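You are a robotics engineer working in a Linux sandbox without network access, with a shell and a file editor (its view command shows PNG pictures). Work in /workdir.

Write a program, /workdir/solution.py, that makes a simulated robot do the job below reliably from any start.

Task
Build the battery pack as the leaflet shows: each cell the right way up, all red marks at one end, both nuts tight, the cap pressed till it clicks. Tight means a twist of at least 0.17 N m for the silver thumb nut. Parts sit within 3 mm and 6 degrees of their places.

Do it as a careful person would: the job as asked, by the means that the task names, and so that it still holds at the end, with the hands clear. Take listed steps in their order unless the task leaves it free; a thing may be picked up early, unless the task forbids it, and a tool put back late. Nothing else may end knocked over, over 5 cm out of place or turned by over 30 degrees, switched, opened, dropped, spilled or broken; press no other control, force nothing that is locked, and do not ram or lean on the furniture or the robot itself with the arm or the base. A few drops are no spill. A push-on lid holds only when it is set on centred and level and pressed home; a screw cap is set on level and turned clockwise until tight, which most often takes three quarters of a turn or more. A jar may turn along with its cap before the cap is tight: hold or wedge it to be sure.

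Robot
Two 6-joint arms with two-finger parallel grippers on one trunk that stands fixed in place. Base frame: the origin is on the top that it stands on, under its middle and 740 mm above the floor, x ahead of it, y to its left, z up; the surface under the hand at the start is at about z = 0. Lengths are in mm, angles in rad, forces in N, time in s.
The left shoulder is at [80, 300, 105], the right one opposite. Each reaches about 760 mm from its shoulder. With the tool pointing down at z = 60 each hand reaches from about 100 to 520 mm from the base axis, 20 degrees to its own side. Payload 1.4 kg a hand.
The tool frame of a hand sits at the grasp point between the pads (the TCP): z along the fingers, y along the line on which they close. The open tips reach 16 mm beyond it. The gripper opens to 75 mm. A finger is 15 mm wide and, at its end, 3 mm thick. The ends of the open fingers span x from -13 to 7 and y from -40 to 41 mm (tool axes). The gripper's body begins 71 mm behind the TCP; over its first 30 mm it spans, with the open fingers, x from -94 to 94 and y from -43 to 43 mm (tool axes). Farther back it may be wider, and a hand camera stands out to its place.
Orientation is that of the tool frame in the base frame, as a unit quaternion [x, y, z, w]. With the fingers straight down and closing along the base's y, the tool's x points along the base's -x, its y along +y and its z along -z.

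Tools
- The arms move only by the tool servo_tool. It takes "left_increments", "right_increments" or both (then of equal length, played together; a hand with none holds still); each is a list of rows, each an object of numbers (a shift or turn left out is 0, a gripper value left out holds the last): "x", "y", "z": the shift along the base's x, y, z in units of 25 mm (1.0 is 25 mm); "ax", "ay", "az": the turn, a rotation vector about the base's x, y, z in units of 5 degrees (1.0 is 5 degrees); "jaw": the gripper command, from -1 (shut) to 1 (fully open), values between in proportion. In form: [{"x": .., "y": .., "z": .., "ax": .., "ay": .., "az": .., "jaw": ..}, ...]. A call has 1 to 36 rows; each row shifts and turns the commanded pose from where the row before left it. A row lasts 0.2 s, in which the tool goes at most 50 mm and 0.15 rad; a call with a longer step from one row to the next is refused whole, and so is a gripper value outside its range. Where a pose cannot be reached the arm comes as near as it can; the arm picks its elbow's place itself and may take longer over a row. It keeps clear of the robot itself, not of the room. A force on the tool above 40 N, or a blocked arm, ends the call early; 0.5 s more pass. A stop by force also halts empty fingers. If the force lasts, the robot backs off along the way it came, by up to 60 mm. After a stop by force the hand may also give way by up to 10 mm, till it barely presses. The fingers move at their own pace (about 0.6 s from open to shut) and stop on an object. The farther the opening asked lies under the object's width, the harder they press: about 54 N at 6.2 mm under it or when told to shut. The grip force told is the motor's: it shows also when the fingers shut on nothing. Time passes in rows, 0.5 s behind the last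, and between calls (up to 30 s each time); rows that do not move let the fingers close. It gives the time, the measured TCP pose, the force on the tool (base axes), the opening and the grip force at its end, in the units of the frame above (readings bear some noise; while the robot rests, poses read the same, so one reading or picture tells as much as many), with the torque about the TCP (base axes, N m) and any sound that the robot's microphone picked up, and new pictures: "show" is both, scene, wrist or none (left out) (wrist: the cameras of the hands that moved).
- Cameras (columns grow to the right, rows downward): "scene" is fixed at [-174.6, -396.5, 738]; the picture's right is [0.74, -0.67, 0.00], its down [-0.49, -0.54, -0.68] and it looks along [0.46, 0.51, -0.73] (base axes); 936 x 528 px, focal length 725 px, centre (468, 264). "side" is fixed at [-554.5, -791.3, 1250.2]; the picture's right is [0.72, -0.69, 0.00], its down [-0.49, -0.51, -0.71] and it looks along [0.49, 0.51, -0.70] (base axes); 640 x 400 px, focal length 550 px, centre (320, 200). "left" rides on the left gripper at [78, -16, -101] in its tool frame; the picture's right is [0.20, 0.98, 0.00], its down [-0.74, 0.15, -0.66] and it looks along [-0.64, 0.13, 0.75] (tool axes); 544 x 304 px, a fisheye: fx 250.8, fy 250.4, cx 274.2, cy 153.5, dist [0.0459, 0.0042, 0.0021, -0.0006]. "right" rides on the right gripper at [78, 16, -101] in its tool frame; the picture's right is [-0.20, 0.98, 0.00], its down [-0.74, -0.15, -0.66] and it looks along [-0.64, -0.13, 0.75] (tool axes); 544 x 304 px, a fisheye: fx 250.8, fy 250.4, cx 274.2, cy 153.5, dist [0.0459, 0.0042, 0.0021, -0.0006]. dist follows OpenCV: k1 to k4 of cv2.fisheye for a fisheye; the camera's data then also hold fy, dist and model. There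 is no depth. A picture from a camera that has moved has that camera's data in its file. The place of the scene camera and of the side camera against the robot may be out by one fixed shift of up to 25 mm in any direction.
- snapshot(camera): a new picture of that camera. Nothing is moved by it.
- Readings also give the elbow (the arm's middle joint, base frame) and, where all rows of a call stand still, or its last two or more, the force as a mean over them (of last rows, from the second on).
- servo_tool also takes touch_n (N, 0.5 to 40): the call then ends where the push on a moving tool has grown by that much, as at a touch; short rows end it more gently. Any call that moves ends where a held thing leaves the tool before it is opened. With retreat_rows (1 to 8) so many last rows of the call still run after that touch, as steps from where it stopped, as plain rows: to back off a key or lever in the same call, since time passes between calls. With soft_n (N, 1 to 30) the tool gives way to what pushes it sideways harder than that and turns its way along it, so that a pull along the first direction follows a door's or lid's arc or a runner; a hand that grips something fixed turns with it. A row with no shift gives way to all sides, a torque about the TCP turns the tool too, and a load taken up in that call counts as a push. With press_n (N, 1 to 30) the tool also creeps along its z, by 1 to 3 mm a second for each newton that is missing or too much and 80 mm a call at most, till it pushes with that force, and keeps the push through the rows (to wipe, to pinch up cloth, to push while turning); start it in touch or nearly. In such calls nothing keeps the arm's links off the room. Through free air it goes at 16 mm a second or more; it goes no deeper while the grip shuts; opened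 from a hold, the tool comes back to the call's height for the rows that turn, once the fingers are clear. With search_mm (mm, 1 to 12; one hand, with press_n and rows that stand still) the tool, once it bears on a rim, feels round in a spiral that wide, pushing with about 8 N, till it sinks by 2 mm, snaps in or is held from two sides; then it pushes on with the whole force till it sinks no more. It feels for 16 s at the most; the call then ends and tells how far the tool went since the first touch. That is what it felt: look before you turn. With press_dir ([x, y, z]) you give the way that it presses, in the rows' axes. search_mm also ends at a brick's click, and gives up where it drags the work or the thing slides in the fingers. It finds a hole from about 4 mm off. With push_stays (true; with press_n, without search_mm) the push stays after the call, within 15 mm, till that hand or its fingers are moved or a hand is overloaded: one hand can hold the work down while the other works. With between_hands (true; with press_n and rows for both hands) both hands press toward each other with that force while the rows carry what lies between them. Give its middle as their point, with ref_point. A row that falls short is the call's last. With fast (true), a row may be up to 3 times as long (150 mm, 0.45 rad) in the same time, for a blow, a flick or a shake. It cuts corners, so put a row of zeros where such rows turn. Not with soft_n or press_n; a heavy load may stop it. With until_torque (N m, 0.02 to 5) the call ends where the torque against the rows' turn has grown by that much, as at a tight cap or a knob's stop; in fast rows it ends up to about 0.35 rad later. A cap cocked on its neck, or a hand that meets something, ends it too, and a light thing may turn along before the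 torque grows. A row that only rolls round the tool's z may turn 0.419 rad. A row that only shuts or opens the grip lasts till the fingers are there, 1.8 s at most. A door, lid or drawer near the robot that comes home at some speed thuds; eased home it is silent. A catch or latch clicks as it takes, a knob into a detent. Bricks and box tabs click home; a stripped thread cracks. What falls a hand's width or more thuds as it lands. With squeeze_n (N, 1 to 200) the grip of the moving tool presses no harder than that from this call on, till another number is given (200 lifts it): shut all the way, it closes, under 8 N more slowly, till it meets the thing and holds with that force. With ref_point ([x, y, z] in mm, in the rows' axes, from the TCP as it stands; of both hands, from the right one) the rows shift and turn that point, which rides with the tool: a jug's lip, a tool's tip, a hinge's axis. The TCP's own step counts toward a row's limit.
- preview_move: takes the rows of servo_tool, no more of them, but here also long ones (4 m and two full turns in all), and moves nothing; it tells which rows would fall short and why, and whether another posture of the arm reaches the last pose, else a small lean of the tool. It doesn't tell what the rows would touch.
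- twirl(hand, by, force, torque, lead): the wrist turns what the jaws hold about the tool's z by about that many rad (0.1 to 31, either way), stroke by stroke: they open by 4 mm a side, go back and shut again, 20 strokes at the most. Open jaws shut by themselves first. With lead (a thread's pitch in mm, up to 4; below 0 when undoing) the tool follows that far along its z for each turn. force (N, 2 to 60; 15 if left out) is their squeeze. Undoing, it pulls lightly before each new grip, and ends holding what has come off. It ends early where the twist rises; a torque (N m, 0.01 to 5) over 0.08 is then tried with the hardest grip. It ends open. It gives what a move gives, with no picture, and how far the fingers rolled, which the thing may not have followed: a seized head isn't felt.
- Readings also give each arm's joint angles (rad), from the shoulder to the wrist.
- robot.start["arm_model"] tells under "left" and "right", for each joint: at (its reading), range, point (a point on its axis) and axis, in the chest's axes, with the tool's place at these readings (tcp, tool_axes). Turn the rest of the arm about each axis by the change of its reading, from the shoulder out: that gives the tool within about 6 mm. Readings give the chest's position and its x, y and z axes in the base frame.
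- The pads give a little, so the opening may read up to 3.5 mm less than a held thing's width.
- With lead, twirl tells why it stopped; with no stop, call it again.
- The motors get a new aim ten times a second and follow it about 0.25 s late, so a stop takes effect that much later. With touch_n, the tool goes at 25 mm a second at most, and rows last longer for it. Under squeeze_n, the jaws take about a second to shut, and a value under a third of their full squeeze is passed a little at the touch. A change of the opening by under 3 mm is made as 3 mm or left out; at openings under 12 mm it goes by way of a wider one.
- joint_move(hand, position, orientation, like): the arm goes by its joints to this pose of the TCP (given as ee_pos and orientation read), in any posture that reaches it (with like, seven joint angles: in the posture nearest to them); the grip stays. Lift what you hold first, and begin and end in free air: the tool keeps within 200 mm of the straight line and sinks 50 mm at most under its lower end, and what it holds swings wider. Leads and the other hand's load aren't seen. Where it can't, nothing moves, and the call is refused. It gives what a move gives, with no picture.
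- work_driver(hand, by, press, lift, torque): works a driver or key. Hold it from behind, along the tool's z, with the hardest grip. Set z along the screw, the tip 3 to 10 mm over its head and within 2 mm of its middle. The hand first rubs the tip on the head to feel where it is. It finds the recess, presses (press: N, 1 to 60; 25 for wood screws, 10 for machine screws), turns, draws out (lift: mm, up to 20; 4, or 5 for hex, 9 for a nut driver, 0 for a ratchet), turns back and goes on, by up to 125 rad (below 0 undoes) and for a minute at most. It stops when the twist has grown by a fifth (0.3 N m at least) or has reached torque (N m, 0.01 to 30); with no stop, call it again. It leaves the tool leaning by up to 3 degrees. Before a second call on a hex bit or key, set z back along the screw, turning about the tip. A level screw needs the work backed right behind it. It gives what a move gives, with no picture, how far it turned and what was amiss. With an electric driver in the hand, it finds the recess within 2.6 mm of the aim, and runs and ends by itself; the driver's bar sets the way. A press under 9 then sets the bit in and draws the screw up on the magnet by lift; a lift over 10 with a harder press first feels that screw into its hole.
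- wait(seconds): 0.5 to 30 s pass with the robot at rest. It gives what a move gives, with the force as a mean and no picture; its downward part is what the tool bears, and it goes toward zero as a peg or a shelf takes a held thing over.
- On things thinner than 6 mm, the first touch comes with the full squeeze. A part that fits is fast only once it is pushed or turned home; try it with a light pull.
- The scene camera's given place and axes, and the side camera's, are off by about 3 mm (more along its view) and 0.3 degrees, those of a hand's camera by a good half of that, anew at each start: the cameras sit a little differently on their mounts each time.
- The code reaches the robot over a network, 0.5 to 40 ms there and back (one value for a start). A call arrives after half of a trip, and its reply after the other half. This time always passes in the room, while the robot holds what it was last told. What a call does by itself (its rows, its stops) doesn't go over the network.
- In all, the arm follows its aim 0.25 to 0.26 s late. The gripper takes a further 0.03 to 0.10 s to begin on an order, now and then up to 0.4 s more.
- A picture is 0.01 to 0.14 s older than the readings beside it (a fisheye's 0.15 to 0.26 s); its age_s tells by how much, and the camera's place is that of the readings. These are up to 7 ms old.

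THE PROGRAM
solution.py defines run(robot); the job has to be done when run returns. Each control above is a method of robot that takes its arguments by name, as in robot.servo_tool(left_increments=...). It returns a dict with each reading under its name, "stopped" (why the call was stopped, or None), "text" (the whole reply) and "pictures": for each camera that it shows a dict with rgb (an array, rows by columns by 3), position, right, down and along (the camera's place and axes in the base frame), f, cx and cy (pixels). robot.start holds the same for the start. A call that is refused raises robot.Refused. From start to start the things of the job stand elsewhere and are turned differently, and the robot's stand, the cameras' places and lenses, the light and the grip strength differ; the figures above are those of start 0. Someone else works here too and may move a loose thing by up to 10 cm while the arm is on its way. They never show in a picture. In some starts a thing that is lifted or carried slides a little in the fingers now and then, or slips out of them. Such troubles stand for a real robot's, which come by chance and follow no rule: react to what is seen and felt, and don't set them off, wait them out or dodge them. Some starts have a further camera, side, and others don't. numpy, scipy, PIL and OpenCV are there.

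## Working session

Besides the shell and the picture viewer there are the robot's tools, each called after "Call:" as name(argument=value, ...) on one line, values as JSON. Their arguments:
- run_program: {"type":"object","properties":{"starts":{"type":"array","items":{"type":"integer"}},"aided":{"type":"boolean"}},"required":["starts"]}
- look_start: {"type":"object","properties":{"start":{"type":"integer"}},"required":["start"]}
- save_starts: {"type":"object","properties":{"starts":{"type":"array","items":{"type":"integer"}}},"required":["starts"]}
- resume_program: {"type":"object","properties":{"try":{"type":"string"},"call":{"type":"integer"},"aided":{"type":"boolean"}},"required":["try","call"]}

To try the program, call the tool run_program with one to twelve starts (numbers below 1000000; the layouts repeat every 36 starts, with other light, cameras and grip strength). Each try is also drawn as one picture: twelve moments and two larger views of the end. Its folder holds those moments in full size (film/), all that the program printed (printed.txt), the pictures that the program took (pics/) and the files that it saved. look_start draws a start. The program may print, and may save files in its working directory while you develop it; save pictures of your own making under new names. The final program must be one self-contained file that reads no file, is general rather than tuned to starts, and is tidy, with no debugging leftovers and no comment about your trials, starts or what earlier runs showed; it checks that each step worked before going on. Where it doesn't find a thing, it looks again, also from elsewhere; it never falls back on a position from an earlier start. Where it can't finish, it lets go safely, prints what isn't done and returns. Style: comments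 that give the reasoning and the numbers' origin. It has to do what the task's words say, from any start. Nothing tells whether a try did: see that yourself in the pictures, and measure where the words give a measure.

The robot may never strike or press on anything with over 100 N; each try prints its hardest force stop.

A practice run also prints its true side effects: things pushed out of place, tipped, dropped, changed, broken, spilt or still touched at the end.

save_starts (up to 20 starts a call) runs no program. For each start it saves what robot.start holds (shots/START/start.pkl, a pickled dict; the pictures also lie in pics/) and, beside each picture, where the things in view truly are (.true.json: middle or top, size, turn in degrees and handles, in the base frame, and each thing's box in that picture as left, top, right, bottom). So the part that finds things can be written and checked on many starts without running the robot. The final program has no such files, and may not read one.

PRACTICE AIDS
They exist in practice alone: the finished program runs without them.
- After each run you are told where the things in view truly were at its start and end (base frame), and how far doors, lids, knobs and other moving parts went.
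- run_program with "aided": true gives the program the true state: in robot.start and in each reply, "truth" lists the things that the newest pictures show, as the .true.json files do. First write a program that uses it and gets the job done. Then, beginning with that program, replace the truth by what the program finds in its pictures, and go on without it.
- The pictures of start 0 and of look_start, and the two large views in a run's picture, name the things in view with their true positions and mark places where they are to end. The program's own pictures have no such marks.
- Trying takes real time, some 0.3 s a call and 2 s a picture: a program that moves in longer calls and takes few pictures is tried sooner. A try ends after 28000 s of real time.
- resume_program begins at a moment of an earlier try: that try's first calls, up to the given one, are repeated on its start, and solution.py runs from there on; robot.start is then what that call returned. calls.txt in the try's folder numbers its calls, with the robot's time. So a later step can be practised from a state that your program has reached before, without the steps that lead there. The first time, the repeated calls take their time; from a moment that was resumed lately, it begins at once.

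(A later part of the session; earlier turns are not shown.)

View /workdir/v/a.png

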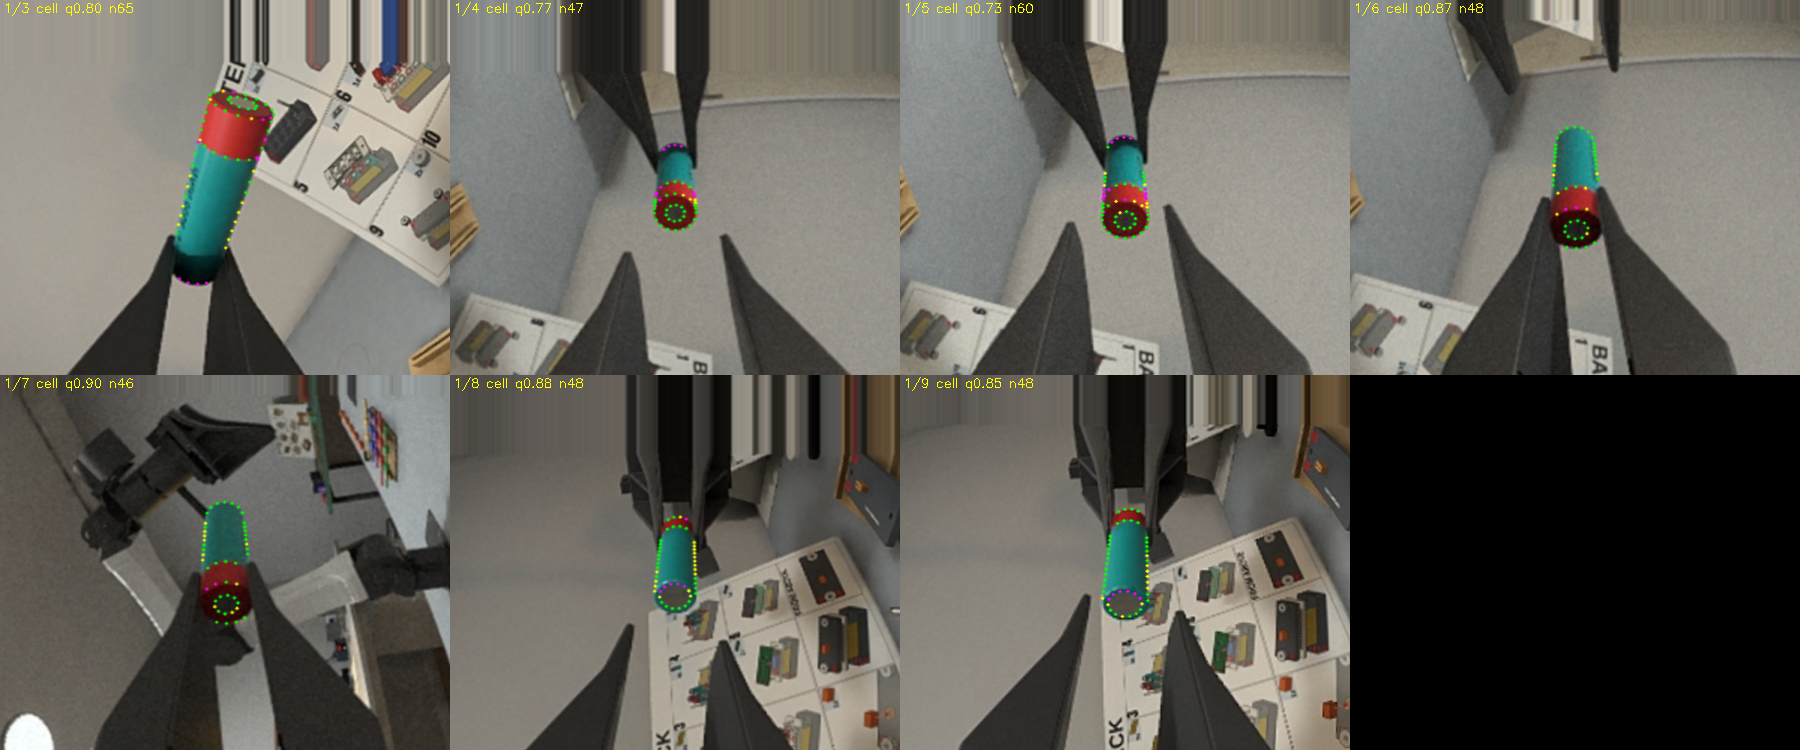

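```bash
cd /workdir; wc -l src/*.py dev/*.py; cat src/10_geometry.py src/20_solids.py
```

```text
   172 src/10_geometry.py
    81 src/20_solids.py
   147 src/30_views.py
   210 src/35_shapes.py
   125 src/40_fit.py
   149 src/45_belief.py
   252 src/50_survey.py
   216 src/60_motion.py
    62 src/70_scene.py
   145 src/80_plan.py
   163 src/85_handle.py
    18 dev/cam.py
    26 dev/d1.py
     7 dev/d2.py
    30 dev/d3.py
    42 dev/dims.py
    23 dev/draw.py
    61 dev/edge.py
    10 dev/ex.py
    36 dev/fitcase.py
    30 dev/fitkin.py
    26 dev/geo.py
    48 dev/harness.py
    72 dev/kin.py
  1741 dev/lib.py
    10 dev/off.py
    21 dev/ortho.py
    12 dev/plot.py
    22 dev/sf.py
    21 dev/t1.py
    17 dev/t2.py
    29 dev/t3.py
    18 dev/x1.py
    18 dev/x2.py
    11 dev/x3.py
  4071 total
import copy
import itertools

import cv2
import numpy as np
from scipy.spatial import ConvexHull
from scipy.spatial.transform import Rotation

RNG = np.random.default_rng(0)
DEG = np.pi / 180
HANDS = ("left", "right")
SIDE = {"left": 1, "right": -1}
OTHER = {"left": "right", "right": "left"}


# ------------------------------------------------------------------ poses
# A pose is a 4 x 4 matrix, in mm. A twist is a shift and a rotation vector.

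def rot(vector):
    return cv2.Rodrigues(np.asarray(vector, float))[0]


def rotvec(M):
    return Rotation.from_matrix(M[:3, :3]).as_rotvec()


def pose(R=np.eye(3), p=(0, 0, 0)):
    M = np.eye(4)
    M[:3, :3], M[:3, 3] = R, p
    return M


def shift(x=0, y=0, z=0):
    return pose(p=(x, y, z))


def turn(x=0, y=0, z=0):
    return pose(rot((x, y, z)))


def inv(M):
    return pose(M[:3, :3].T, -M[:3, :3].T @ M[:3, 3])


def carry(M, points):
    return np.asarray(points) @ M[:3, :3].T + M[:3, 3]


def exp(twist):
    return pose(rot(twist[3:]), twist[:3])


def log(M):
    return np.r_[M[:3, 3], rotvec(M)]


def skew(v):
    return np.array([[0, -v[2], v[1]], [v[2], 0, -v[0]], [-v[1], v[0], 0]])


def adjoint(M):
    """Takes a small twist in the axes of M to those that M is given in."""
    A = np.zeros((6, 6))
    A[:3, :3] = A[3:, 3:] = M[:3, :3]
    A[:3, 3:] = skew(M[:3, 3]) @ M[:3, :3]
    return A


def spread(*sigmas):
    """A twist's covariance from its scatter in mm and degrees."""
    return np.diag((np.array(sigmas) * (1, 1, 1, DEG, DEG, DEG)) ** 2)


def blend(A, B, t):
    return pose(rot(t * rotvec(B @ inv(A))) @ A[:3, :3], A[:3, 3] + t * (B[:3, 3] - A[:3, 3]))


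def unit(v):
    return v / (np.linalg.norm(v, axis=-1, keepdims=True) + 1e-12)


def heading(M):
    return np.arctan2(M[1, 0], M[0, 0])


def tilt(M):
    return np.arccos(np.clip(M[2, 2], -1, 1))


def grid(*axes):
    return np.stack(np.meshgrid(*axes, indexing="ij"), -1).reshape(-1, len(axes)).astype(float)


# -------------------------------------------------------------- kinematics
# Link lengths and joint ranges are those of robot.start["arm_model"]. The
# joints are base, shoulder, elbow, wrist pitch, wrist yaw and roll.

Q_LOW = np.array([-2.5, -1.536, -1.536, -1.536, -1.536, -2.06])
Q_HIGH = np.array([2.5, 2.06, 1.483, 1.536, 1.536, 2.06])
JOINT_AXIS = (2, 1, 1, 1, 2, 0)
LINK_SHIFT = ((0, 0, 0), (20, 0, 0), (0, 0, 264), (245, 0, 60), (74, 0, 0), (0, 0, 0))
TOOL = pose(rot((0, np.pi / 2, 0)), (166.3, 0, -44))
DOWN = turn(y=np.pi)


def arm_base(hand):
    return np.array([60, 300 * SIDE[hand], 105.0])


def link_poses(q, hand):
    """The six links' poses and, last, the tool's."""
    M, out = pose(p=arm_base(hand)), []
    for angle, axis, step in zip(q, JOINT_AXIS, LINK_SHIFT):
        M = M @ pose(rot(np.eye(3)[axis] * angle), step)
        out.append(M)
    return out + [M @ TOOL]


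def fk(q, hand):
    return link_poses(q, hand)[-1]


def ik(M, hand):
    """Joints for one tool pose or a stack of them, elbow up; NaN out of reach."""
    R = M[..., :3, :3]
    wrist = M[..., :3, 3] - R @ np.array([44, 0, 166.3]) - arm_base(hand)
    base = np.arctan2(wrist[..., 1], wrist[..., 0])
    c, s = np.cos(base), np.sin(base)
    ahead = c * R[..., 0, 2] + s * R[..., 1, 2]
    yaw = np.arcsin(np.clip(c * R[..., 1, 2] - s * R[..., 0, 2], -1, 1))
    pitch = (np.arctan2(-R[..., 2, 2], ahead) + np.pi / 2) % (2 * np.pi) - np.pi / 2
    u = np.hypot(wrist[..., 0], wrist[..., 1]) - 20 - 74 * np.cos(pitch)
    v = wrist[..., 2] + 74 * np.sin(pitch)
    upper, fore = 264, np.hypot(245, 60)
    cosine = (u * u + v * v - upper ** 2 - fore ** 2) / (2 * upper * fore)
    bend = np.arccos(np.where(np.abs(cosine) < 0.985, cosine, np.nan))
    shoulder = np.arctan2(u, v) - np.arctan2(fore * np.sin(bend), upper + fore * np.cos(bend))
    elbow = bend - np.arctan2(245, 60)
    up = np.stack([c * np.sin(pitch), s * np.sin(pitch), np.cos(pitch)], -1)
    roll = np.arctan2((up * R[..., :, 1]).sum(-1), -(up * R[..., :, 0]).sum(-1))
    return np.stack([base, shoulder, elbow, pitch - shoulder - elbow, yaw, roll], -1)


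def joint_room(q):
    """How far the nearest joint stop is, in rad; negative if there is no such posture."""
    return np.nan_to_num(np.minimum(q - Q_LOW, Q_HIGH - q).min(-1), nan=-1)


def joint_twists(q, hand):
    """The twist of the tool, in its own axes, for a unit turn of each joint."""
    *links, tool = link_poses(q, hand)
    return np.stack([adjoint(inv(tool) @ L)[:, 3 + axis] for L, axis in zip(links, JOINT_AXIS)], 1)


# Rough centres of mass (mm, link axes) and masses (kg): they only give the sag its shape.
LINK_MASSES = ((1, (0, 0, 132), 1.2), (2, (120, 0, 50), 1.0), (3, (55, 0, 30), 0.45),
               (4, (10, 0, 0), 0.4), (5, (85, 0, -10), 0.7))


def gravity_torques(q, hand):
    links, torque = link_poses(q, hand), np.zeros(6)
    for k, centre, mass in LINK_MASSES:
        at = carry(links[k], centre)
        for j in range(1, k + 1):
            arm, axis = at - links[j][:3, 3], links[j][:3, JOINT_AXIS[j]]
            torque[j] += 0.00981 * mass * (arm[0] * axis[1] - arm[1] * axis[0])
    return torque


def read_pose(reply, hand):
    return pose(Rotation.from_quat(reply[hand + "_orientation"]).as_matrix(), reply[hand + "_ee_pos"])

# ------------------------------------------------------------------ solids

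class Solid:
    """A convex body: it blocks sight lines and is kept clear of."""

    def __init__(self, corners):
        self.corners = np.asarray(corners, float)
        self.planes = np.unique(ConvexHull(self.corners).equations.round(6), axis=0)
        self.centre = (self.corners.min(0) + self.corners.max(0)) / 2
        self.radius = np.linalg.norm(self.corners - self.centre, axis=1).max()

    def distance(self, points):
        """Negative inside; outside, a lower bound on the distance."""
        return (points @ self.planes[:, :3].T + self.planes[:, 3]).max(-1)

    def blocks(self, eye, points, grow=0.0):
        a = self.planes[:, :3] @ eye + self.planes[:, 3] - grow
        b = points @ self.planes[:, :3].T + self.planes[:, 3] - grow
        t = a / np.where(np.abs(a - b) < 1e-9, 1e-9, a - b)
        enter = np.where((a > 0) & (b <= 0), t, 0).max(1)
        leave = np.where((a <= 0) & (b > 0), t, 1).min(1)
        return (enter < leave) & ~((a > 0) & (b > 0)).any(1)

    def skin(self, step):
        """Points all over the surface, about a step apart."""
        out = []
        for a, b, c in self.corners[ConvexHull(self.corners).simplices]:
            n = int(max(np.linalg.norm(b - a), np.linalg.norm(c - a), np.linalg.norm(c - b)) / step) + 1
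            w = grid(range(n + 1), range(n + 1)) / n
            w = w[w.sum(1) < 1.001]
            out.append(a + w[:, :1] * (b - a) + w[:, 1:] * (c - a))
        out = np.concatenate(out)
        return out[np.unique(np.round(out / (0.8 * step)), axis=0, return_index=True)[1]]


def cuboid(xs, ys, zs):
    return Solid(grid(xs, ys, zs))


def prism(x, y, r, zs, sides=10):
    angles = np.arange(sides) * 2 * np.pi / sides
    return Solid([(x + r * np.cos(a), y + r * np.sin(a), z) for a in angles for z in zs])


def hidden(eye, points, bodies, grow=0.0):
    """Which points the bodies, pairs of a pose and a solid, hide from the eye."""
    out = np.zeros(len(points), bool)
    rays = points - eye
    for M, solid in bodies:
        to = carry(M, solid.centre) - eye
        along = np.clip(rays @ to / (rays * rays).sum(1), 0, 1)
        near = ~out & (np.linalg.norm(along[:, None] * rays - to, axis=1) < solid.radius + grow + 1)
        if near.any():
            back = inv(M)
            out[near] = solid.blocks(carry(back, eye), carry(back, points[near]), grow)
    return out


# Cuts through a finger as the cameras show it: z, least x, greatest x and thickness, in tool axes.
TIP = 16
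FINGER_CUTS = ((TIP, -9, 6, 3), (0, -22, 6, 6), (-20, -42, 4, 13), (-40, -72, 2, 25), (-58, -94, 0, 28))
FINGERS = [(side, Solid([(x, side * y, z) for z, *xs, thick in cuts for x in xs for y in (0, thick)]))
           for side in (1, -1) for cuts in zip(FINGER_CUTS, FINGER_CUTS[1:])]
HAND_BODY = [cuboid((-90, -3), (-45, 45), (-110, -60)), prism(-44, 0, 32, (-175, -110)),
             cuboid((-20, 75), (-22, 22), (-126, -98))]
CAMERA_BOX = {hand: cuboid((66, 104), np.array([-22, 22]) - 16 * SIDE[hand], (-126, -82)) for hand in HANDS}
# Boxes round the links, by link number and in link axes.
ARM_BODY = ((0, cuboid((-40, 54), (-44, 44), (-105, 36))), (1, cuboid((-36, 36), (-42, 42), (-30, 300))),
            (2, cuboid((-35, 275), (-36, 36), (-30, 92))), (3, cuboid((-30, 105), (-40, 40), (-35, 75))))


def hand_solids(hand, width, camera=True):
    """Poses in tool axes and solids of a gripper opened to this width."""
    body = HAND_BODY + [CAMERA_BOX[hand]] if camera else HAND_BODY[:2]
    return [(shift(y=side * width / 2), s) for side, s in FINGERS] + [(np.eye(4), s) for s in body]


def arm_solids(q, hand, width, camera=True):
    links = link_poses(q, hand)
    return ([(links[k], s) for k, s in ARM_BODY]
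            + [(links[-1] @ M, s) for M, s in hand_solids(hand, width, camera)])
```

```bash
cd /workdir; cat src/30_views.py src/35_shapes.py
```

```text
# ---------------------------------------------------------------- pictures

def ramp(x, zero, one):
    return np.clip((x - zero) / (one - zero), 0, 1)


def hues(low, high, saturation):
    """How far a colour lies in a band of hues (degrees) and is strong enough."""
    def grade(h, s, v):
        off = np.abs((h - (low + high) / 2 + 180) % 360 - 180) - (high - low) / 2
        return ramp(off, 6, 0) * ramp(s, saturation - 0.2, saturation) * ramp(s * v, 0.06, 0.14)
    return grade


def greys(low, high):
    def grade(h, s, v):
        return ramp(s * v, 0.22 + 0.1 * v, 0.1 + 0.1 * v) * ramp(v, low - 0.2, low) * ramp(v, high + 0.2, high)
    return grade


# Graded 0 to 1 from hue, saturation and value, with the bare table at value 1. The bands are wide,
# as the cameras differ and a bright one washes the colours out.
COLOURS = {
    "any": lambda h, s, v: np.ones_like(v),
    "red": hues(-18, 7, 0.45), "orange": hues(12, 34, 0.62), "copper": hues(10, 28, 0.55), "brass": hues(25, 60, 0.55),
    "yellow": hues(43, 62, 0.72), "green": hues(115, 155, 0.35), "teal": hues(165, 195, 0.42),
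    "blue": hues(208, 238, 0.42), "wood": hues(26, 46, 0.32),
    "black": greys(0, 0.5), "dark": greys(0, 0.9), "pale": greys(0.55, 9), "white": greys(1.2, 9),
    "table": lambda h, s, v: ramp(s, 0.2, 0.12) * ramp(v, 0.62, 0.72) * ramp(v, 1.35, 1.25),
    "light": lambda h, s, v: v * (1 - s),
}
COLOUR_NAMES = list(COLOURS)


def sample(image, uv, method=cv2.INTER_LINEAR):
    flat = np.nan_to_num(uv).astype(np.float32).reshape(-1, 2)
    count = len(flat)
    flat = np.pad(flat, ((0, -count % 1024), (0, 0))).reshape(-1, 1024, 2)
    out = cv2.remap(image, flat, None, method, borderMode=cv2.BORDER_REPLICATE)
    return out.reshape((-1,) + image.shape[2:])[:count].reshape(uv.shape[:-1] + image.shape[2:])


def read_joints(reply, hand):
    """The joint readings are rounded and the pose is noisy; together they are better than either."""
    raw, side = reply[hand + "_joint angles"], SIDE[hand]
    q = np.array([-side * raw[0], raw[1], raw[3] - np.pi / 2, raw[4], side * (raw[5] - np.pi / 2), -side * raw[6]])
    J = joint_twists(q, hand)[:3]
    miss = carry(inv(fk(q, hand)), reply[hand + "_ee_pos"])
    return q + J.T @ np.linalg.solve(J @ J.T + np.eye(3) * (0.25 / (0.04 * DEG)) ** 2, miss)


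def camera_mount(reply, hand):
    picture = reply["pictures"][hand]
    u, _, vt = np.linalg.svd(np.array([picture[k] for k in ("right", "down", "along")]).T)
    return inv(read_pose(reply, hand)) @ pose(u @ vt, picture["position"])


class View:
    """A picture of a hand's fisheye camera, with the readings that go with it."""

    def __init__(self, reply, hand):
        picture = reply["pictures"][hand]
        self.hand, self.rgb = hand, np.ascontiguousarray(picture["rgb"])
        self.focal = np.array([picture["f"], picture["fy"]])
        self.centre = np.array([picture["cx"], picture["cy"]])
        self.dist = np.asarray(picture["dist"])
        self.size = np.array(self.rgb.shape[1::-1])
        self.joints = {h: read_joints(reply, h) for h in HANDS}
        self.widths = {h: reply[h + "_gripper_width"] for h in HANDS}
        self.camera = self.robot = self.white = None
        self.maps = {}

    def radius(self, angle):
        a, k = angle * angle, self.dist
        return angle * (1 + a * (k[0] + a * (k[1] + a * (k[2] + a * k[3]))))

    def pixels(self, local):
        r = np.hypot(local[..., 0], local[..., 1]) + 1e-9
        return self.centre + self.focal * local[..., :2] * (self.radius(np.arctan2(r, local[..., 2])) / r)[..., None]

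    def project(self, points):
        return self.pixels(carry(inv(self.camera), points))

    def rays(self, uv):
        """Unit sight lines in the camera's axes."""
        xy = (uv - self.centre) / self.focal
        r = np.linalg.norm(xy, axis=-1) + 1e-9
        table = np.linspace(0, 1.5, 300)
        angle = np.interp(r, self.radius(table), table)
        return np.concatenate([xy * (np.sin(angle) / r)[..., None], np.cos(angle)[..., None]], -1)

    def ground(self, uv, z=0.0):
        """Where sight lines meet a level plane; far off for those that do not."""
        rays, eye = self.rays(uv) @ self.camera[:3, :3].T, self.camera[:3, 3]
        return eye + rays * ((eye[2] - z) / np.maximum(-rays[..., 2:], 0.02))

    def inside(self, uv, border=3):
        """The lens leaves the picture's corners black, beyond 66 degrees."""
        return (((uv > border) & (uv < self.size - 1 - border)).all(-1)
                & (np.linalg.norm((uv - self.centre) / self.focal, axis=-1) < 1.15))

    def cached(self, key, make):
        if key not in self.maps:
            self.maps[key] = make()
        return self.maps[key]

    def free(self):
        """Per pixel, 1 where the robot does not stand in the picture."""
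        def make():
            w, h = self.size // 4
            uv = grid(np.arange(h) * 4 + 1.5, np.arange(w) * 4 + 1.5)[:, ::-1]
            far = carry(self.camera, 900 * self.rays(uv))
            clear = self.inside(uv, 0) & ~hidden(self.camera[:3, 3], far, self.robot, 2.5)
            return cv2.resize(clear.reshape(h, w).astype(np.float32), tuple(self.size))
        return self.cached("free", make)

    def dazzled(self):
        """Whether the camera is so bright that the table and white things look alike."""
        return self.white.max() > 215

    def balanced(self):
        """Colours scaled so that the bare table reads 1, 1, 1."""
        return self.cached("balanced", lambda: self.rgb.astype(np.float32) / self.white.astype(np.float32))

    def linear(self):
        """Blur mixes light, so edges lie in their true places once the gamma of 2.2 is undone."""
        return self.cached("linear", lambda: self.balanced() ** 2.2)

    def hsv(self):
        return self.cached("hsv", lambda: cv2.split(
            cv2.cvtColor(cv2.GaussianBlur(self.balanced(), (0, 0), 0.6), cv2.COLOR_RGB2HSV)))

    def colour(self, name):
        return self.cached(name, lambda: COLOURS[name](*self.hsv()).astype(np.float32))


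def table_colour(views):
    """The commonest greyish colour on the table in front of the robot."""
    found = []
    for view in views:
        points = np.c_[grid(np.arange(100, 460, 8), np.arange(-450, 600, 8)), np.zeros(45 * 132)]
        uv = view.project(points)
        found.append(sample(view.rgb, uv[view.inside(uv) & (sample(view.free(), uv) > 0.99)]))
    found = np.concatenate(found).astype(float)
    found = found[(found.min(1) > 0.72 * found.max(1)) & (found.min(1) > 45)]
    level = np.median(found.mean(1))
    return np.median(found[np.abs(found.mean(1) / level - 1) < 0.15], axis=0)
# ------------------------------------------------------------------ shapes

EX, EY, EZ = np.eye(3)
FLAT = np.zeros(3)


class Shape:
    """A part as the edges that a camera can see of it, and as solids.

    An edge sample has a place, a tangent, the way into its own face, that face's normal and the
    normal of the face beyond it, the colours on its two sides and which side is lighter (if known).
    """

    def __init__(self):
        self.samples, self.tubes, self.solids, self.raised = [], [], [], []

    def edge(self, at, tangent, inward, normal, beyond, colour, outside="any", lighter=0, crease=True,
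             window=(0, 0, 0, 0)):
        self.samples.append(np.r_[at, tangent, inward, normal, beyond, COLOUR_NAMES.index(colour),
                                  COLOUR_NAMES.index(outside), lighter, crease, window])

    def line(self, a, b, step, trim, *rest, **more):
        a, b = np.asarray(a, float), np.asarray(b, float)
        length = np.linalg.norm(b - a)
        count = max(2, int((length - 2 * trim) / step) + 1)
        for t in np.linspace(trim, length - trim, count) if length > 2 * trim + 1 else ():
            self.edge(a + t * unit(b - a), unit(b - a), *rest, **more)

    def box(self, xs, ys, zs, colour, step=7, trim=2.0, lighter=0, raised=False, crease=True):
        solid = cuboid(xs, ys, zs)
        (self.raised if raised else self.solids).append(solid)
        ends, axes = np.array([xs, ys, zs], float), np.eye(3)
        for face, other, run in itertools.permutations(range(3)):
            for i, j in itertools.product((0, 1), repeat=2):
                a, b = np.zeros(3), np.zeros(3)
                a[face] = b[face] = ends[face, i]
                a[other] = b[other] = ends[other, j]
                a[run], b[run] = ends[run]
                beyond = axes[other] * (2 * j - 1)
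                self.line(a, b, step, trim, -beyond, axes[face] * (2 * i - 1), beyond, colour,
                          lighter=lighter, crease=crease and face == 2)

    def patch(self, xs, ys, z, colour, outside, step=4, lighter=0):
        for x, sign in zip(xs, (1, -1)):
            self.line((x, ys[0], z), (x, ys[1], z), step, 2, sign * EX, EZ, FLAT, colour, outside, lighter)
        for y, sign in zip(ys, (1, -1)):
            self.line((xs[0], y, z), (xs[1], y, z), step, 2, sign * EY, EZ, FLAT, colour, outside, lighter)

    @staticmethod
    def ring(x, y, z, r, count):
        for angle in (np.arange(count) + 0.5) * 2 * np.pi / count:
            out = np.array([np.cos(angle), np.sin(angle), 0])
            yield np.array([x, y, z]) + r * out, np.cross(EZ, out), out

    def spot(self, x, y, z, r, colour, outside, count=8, lighter=0, up=1):
        for at, tangent, out in self.ring(x, y, z, r, count):
            self.edge(at, tangent, -out, up * EZ, FLAT, colour, outside, lighter)

    def bore(self, x, y, zs, r, colour, count=12, lighter=1):
        """A hole right through: the near rim and, through it, the far wall's end."""
        for near, far, up in ((zs[1], zs[0], EZ), (zs[0], zs[1], -EZ)):
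            for at, tangent, out in self.ring(x, y, near, r, count):
                self.edge(at, tangent, out, up, -out, colour, lighter=lighter, crease=False)
                self.edge(at + (far - near) * EZ, tangent, up, -out, -up, colour, lighter=lighter,
                          crease=False, window=(x, y, near, r - 0.7))

    def cylinder(self, x, y, zs, r, colour, count=16, ends=(True, True), step=6, lighter=0, raised=False):
        (self.raised if raised else self.solids).append(prism(x, y, r, zs))
        self.tubes += [(x, y, z, r, COLOUR_NAMES.index(colour), lighter)
                       for z in np.linspace(zs[0] + 2, zs[1] - 2, max(2, int((zs[1] - zs[0]) / step)))]
        for z, up, shown in zip(zs, (-EZ, EZ), ends):
            for at, tangent, out in self.ring(x, y, z, r, count) if shown else ():
                self.edge(at, tangent, -out, up, out, colour, lighter=lighter)
                self.edge(at, tangent, -up, out, up, colour, lighter=lighter, crease=False)

    def done(self):
        self.samples, self.tubes = np.array(self.samples), np.array(self.tubes).reshape(-1, 6)
        self.solids += self.raised
        self.skin = np.concatenate([s.skin(4) for s in self.solids])
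        self.corners = np.concatenate([s.corners for s in self.solids])
        return self

    def facing(self, eye):
        """The samples that face an eye given in the part's axes, with the cylinders' outlines."""
        s = self.samples.copy()
        sight = unit(eye - s[:, :3])
        crease = (sight * s[:, 12:15]).sum(1) > 0.03
        keep = ((sight * s[:, 9:12]).sum(1) > 0.03) & (~crease | (s[:, 18] > 0))
        s[crease, 16], s[crease, 17] = s[crease, 15], 0
        through = s[:, :2] + sight[:, :2] * ((s[:, 21] - s[:, 2]) / (sight[:, 2] + 1e-9))[:, None]
        keep &= (s[:, 22] == 0) | (np.linalg.norm(through - s[:, 19:21], axis=1) < s[:, 22])
        out, t = [s[keep]], self.tubes
        to = np.c_[eye[:2] - t[:, :2], np.zeros(len(t))]
        lean = (t[:, 3] / np.linalg.norm(to, axis=1))[:, None]
        for side in (1, -1):
            radial = unit(to) * lean + side * np.cross(EZ, unit(to)) * np.sqrt(np.abs(1 - lean ** 2))
            rows = np.zeros((len(t), s.shape[1]))
            rows[:, :3], rows[:, 5], rows[:, 6:9] = t[:, :3] + t[:, 3:4] * radial, 1, -radial
            rows[:, 15], rows[:, 17] = t[:, 4], t[:, 5]
            # Seen nearly end on, a glossy side mirrors what is behind it and shows no outline.
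            out.append(rows[np.linalg.norm(to, axis=1) > 0.45 * np.abs(eye[2] - t[:, 2]) + t[:, 3]])
        s = np.concatenate(out)
        lifted = s[:, :3] + 1.5 * unit(eye - s[:, :3])
        return s[~hidden(eye, lifted, [(np.eye(4), solid) for solid in self.raised], -0.6)]


# The sizes below were measured in the hand cameras' pictures. A part's origin is the middle of its
# underside (a cell's: its middle, with the red end up) and the red marks lie toward -x.
LONG, WIDE = (-70, 70), (-29, 29)
CELL_HOLES = [(x, y) for x in (-36, -12, 12, 36) for y in (-12, 12)]
STUDS = (-60, 60)
CASE_TOP, SLEEVE_TOP, STUD_TOP, SLOT_Y = 30, 62, 103, 25.4
CELL_RADIUS, CELL_HALF, PLUG_X = 9, 32.5, -12


def red_marks(shape, z, outside):
    for ys in ((13.5, 23.5), (-23.5, -13.5)):
        shape.patch((-68, -52), ys, z, "red", outside, step=3)


def case_shape():
    s = Shape()
    s.box(LONG, WIDE, (0, CASE_TOP), "dark", trim=6)
    red_marks(s, CASE_TOP, "dark")
    for x, y in CELL_HOLES:
        for at, tangent, out in s.ring(x, y, CASE_TOP, 9.5, 12):
            s.edge(at, tangent, out, EZ, FLAT, "dark", lighter=1)
    for x in STUDS:
        s.cylinder(x, 0, (CASE_TOP, SLEEVE_TOP), 5.5, "dark", ends=(False, False), raised=True)
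        s.cylinder(x, 0, (SLEEVE_TOP, STUD_TOP), 3, "any", count=8, ends=(False, True), raised=True)
    return s.done()


def cell_shape():
    s = Shape()
    s.cylinder(0, 0, (-CELL_HALF, 19.5), CELL_RADIUS, "teal", ends=(False, False), step=4)
    for at, tangent, out in s.ring(0, 0, -CELL_HALF, CELL_RADIUS, 16):
        s.edge(at, tangent, EZ, out, -EZ, "teal", crease=False)
    s.spot(0, 0, -CELL_HALF, 6.7, "any", "any", count=14, up=-1)
    s.cylinder(0, 0, (19.5, 32), CELL_RADIUS, "red", ends=(False, True), step=3)
    for at, tangent, out in s.ring(0, 0, 19.5, CELL_RADIUS, 16):
        s.edge(at, tangent, EZ, out, FLAT, "red", "teal")
    s.spot(0, 0, CELL_HALF, 4, "any", "red", count=10)
    return s.done()


def panel_shape():
    s = Shape()
    s.box((-45, 45), (-1, 1), (0, 50), "yellow", step=4, crease=False)
    return s.done()


def frame_shape():
    s = Shape()
    s.box(LONG, WIDE, (0, 5.3), "pale", trim=6, lighter=1)
    for x, y in CELL_HOLES:
        s.bore(x, y, (0, 5.3), 9.5, "pale")
    for x in STUDS:
        s.bore(x, 0, (0, 5.3), 3.3, "pale", count=10)
    return s.done()


def board_shape():
    s = Shape()
    s.box(LONG, WIDE, (0, 3.5), "green", step=5, trim=5, crease=False)
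    red_marks(s, 3.5, "green")
    for x in STUDS:
        s.bore(x, 0, (0, 3.5), 3.3, "green", count=10, lighter=0)
    for x in (-30, -18, -6, 6):
        s.patch((x - 4.5, x + 4.5), (5.7, 16.3), 5, "dark", "green", step=3)
    s.patch((24, 36), (-2, 10), 5, "dark", "green", step=3)
    return s.done()


def cover_shape():
    s = Shape()
    s.box(LONG, WIDE, (0, 9), "dark", step=5, trim=6)
    red_marks(s, 9, "dark")
    for x in STUDS:
        s.spot(x, 0, 9, 3.2, "dark", "dark", count=10, lighter=-1)
    s.box((PLUG_X - 7.8, PLUG_X + 7.8), (-3.8, 3.8), (9, 17.5), "brass", step=2.5, raised=True)
    return s.done()


def plate_shape(colour, half):
    s = Shape()
    s.box((-half, half), (-22.5, 22.5), (0, 2.2), "copper", step=4, trim=3, crease=False)
    s.box((2.5 - half, half - 2.5), (-16.7, 16.7), (2.2, 11.8), colour, step=4, raised=True)
    s.spot(0, 0, 12, 3.7, "brass", colour)
    return s.done()


def nut_shape():
    s = Shape()
    s.cylinder(0, 0, (0, 9), 12, "pale", count=28, step=3)
    for z, up in ((0, -1), (9, 1)):
        s.spot(0, 0, z, 3.2, "any", "pale", count=12, lighter=-1, up=up)
    return s.done()


def cap_shape():
    s = Shape()
    s.box((-10.5, 10.5), (-6.3, 6.3), (0, 13), "orange", step=2.5)
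    return s.done()


SHAPES = {"case": case_shape(), "cell": cell_shape(), "panel": panel_shape(), "frame": frame_shape(),
          "board": board_shape(), "cover": cover_shape(), "red plate": plate_shape("red", 10),
          "black plate": plate_shape("dark", 10), "blue plate": plate_shape("blue", 22),
          "nut": nut_shape(), "cap": cap_shape()}
```

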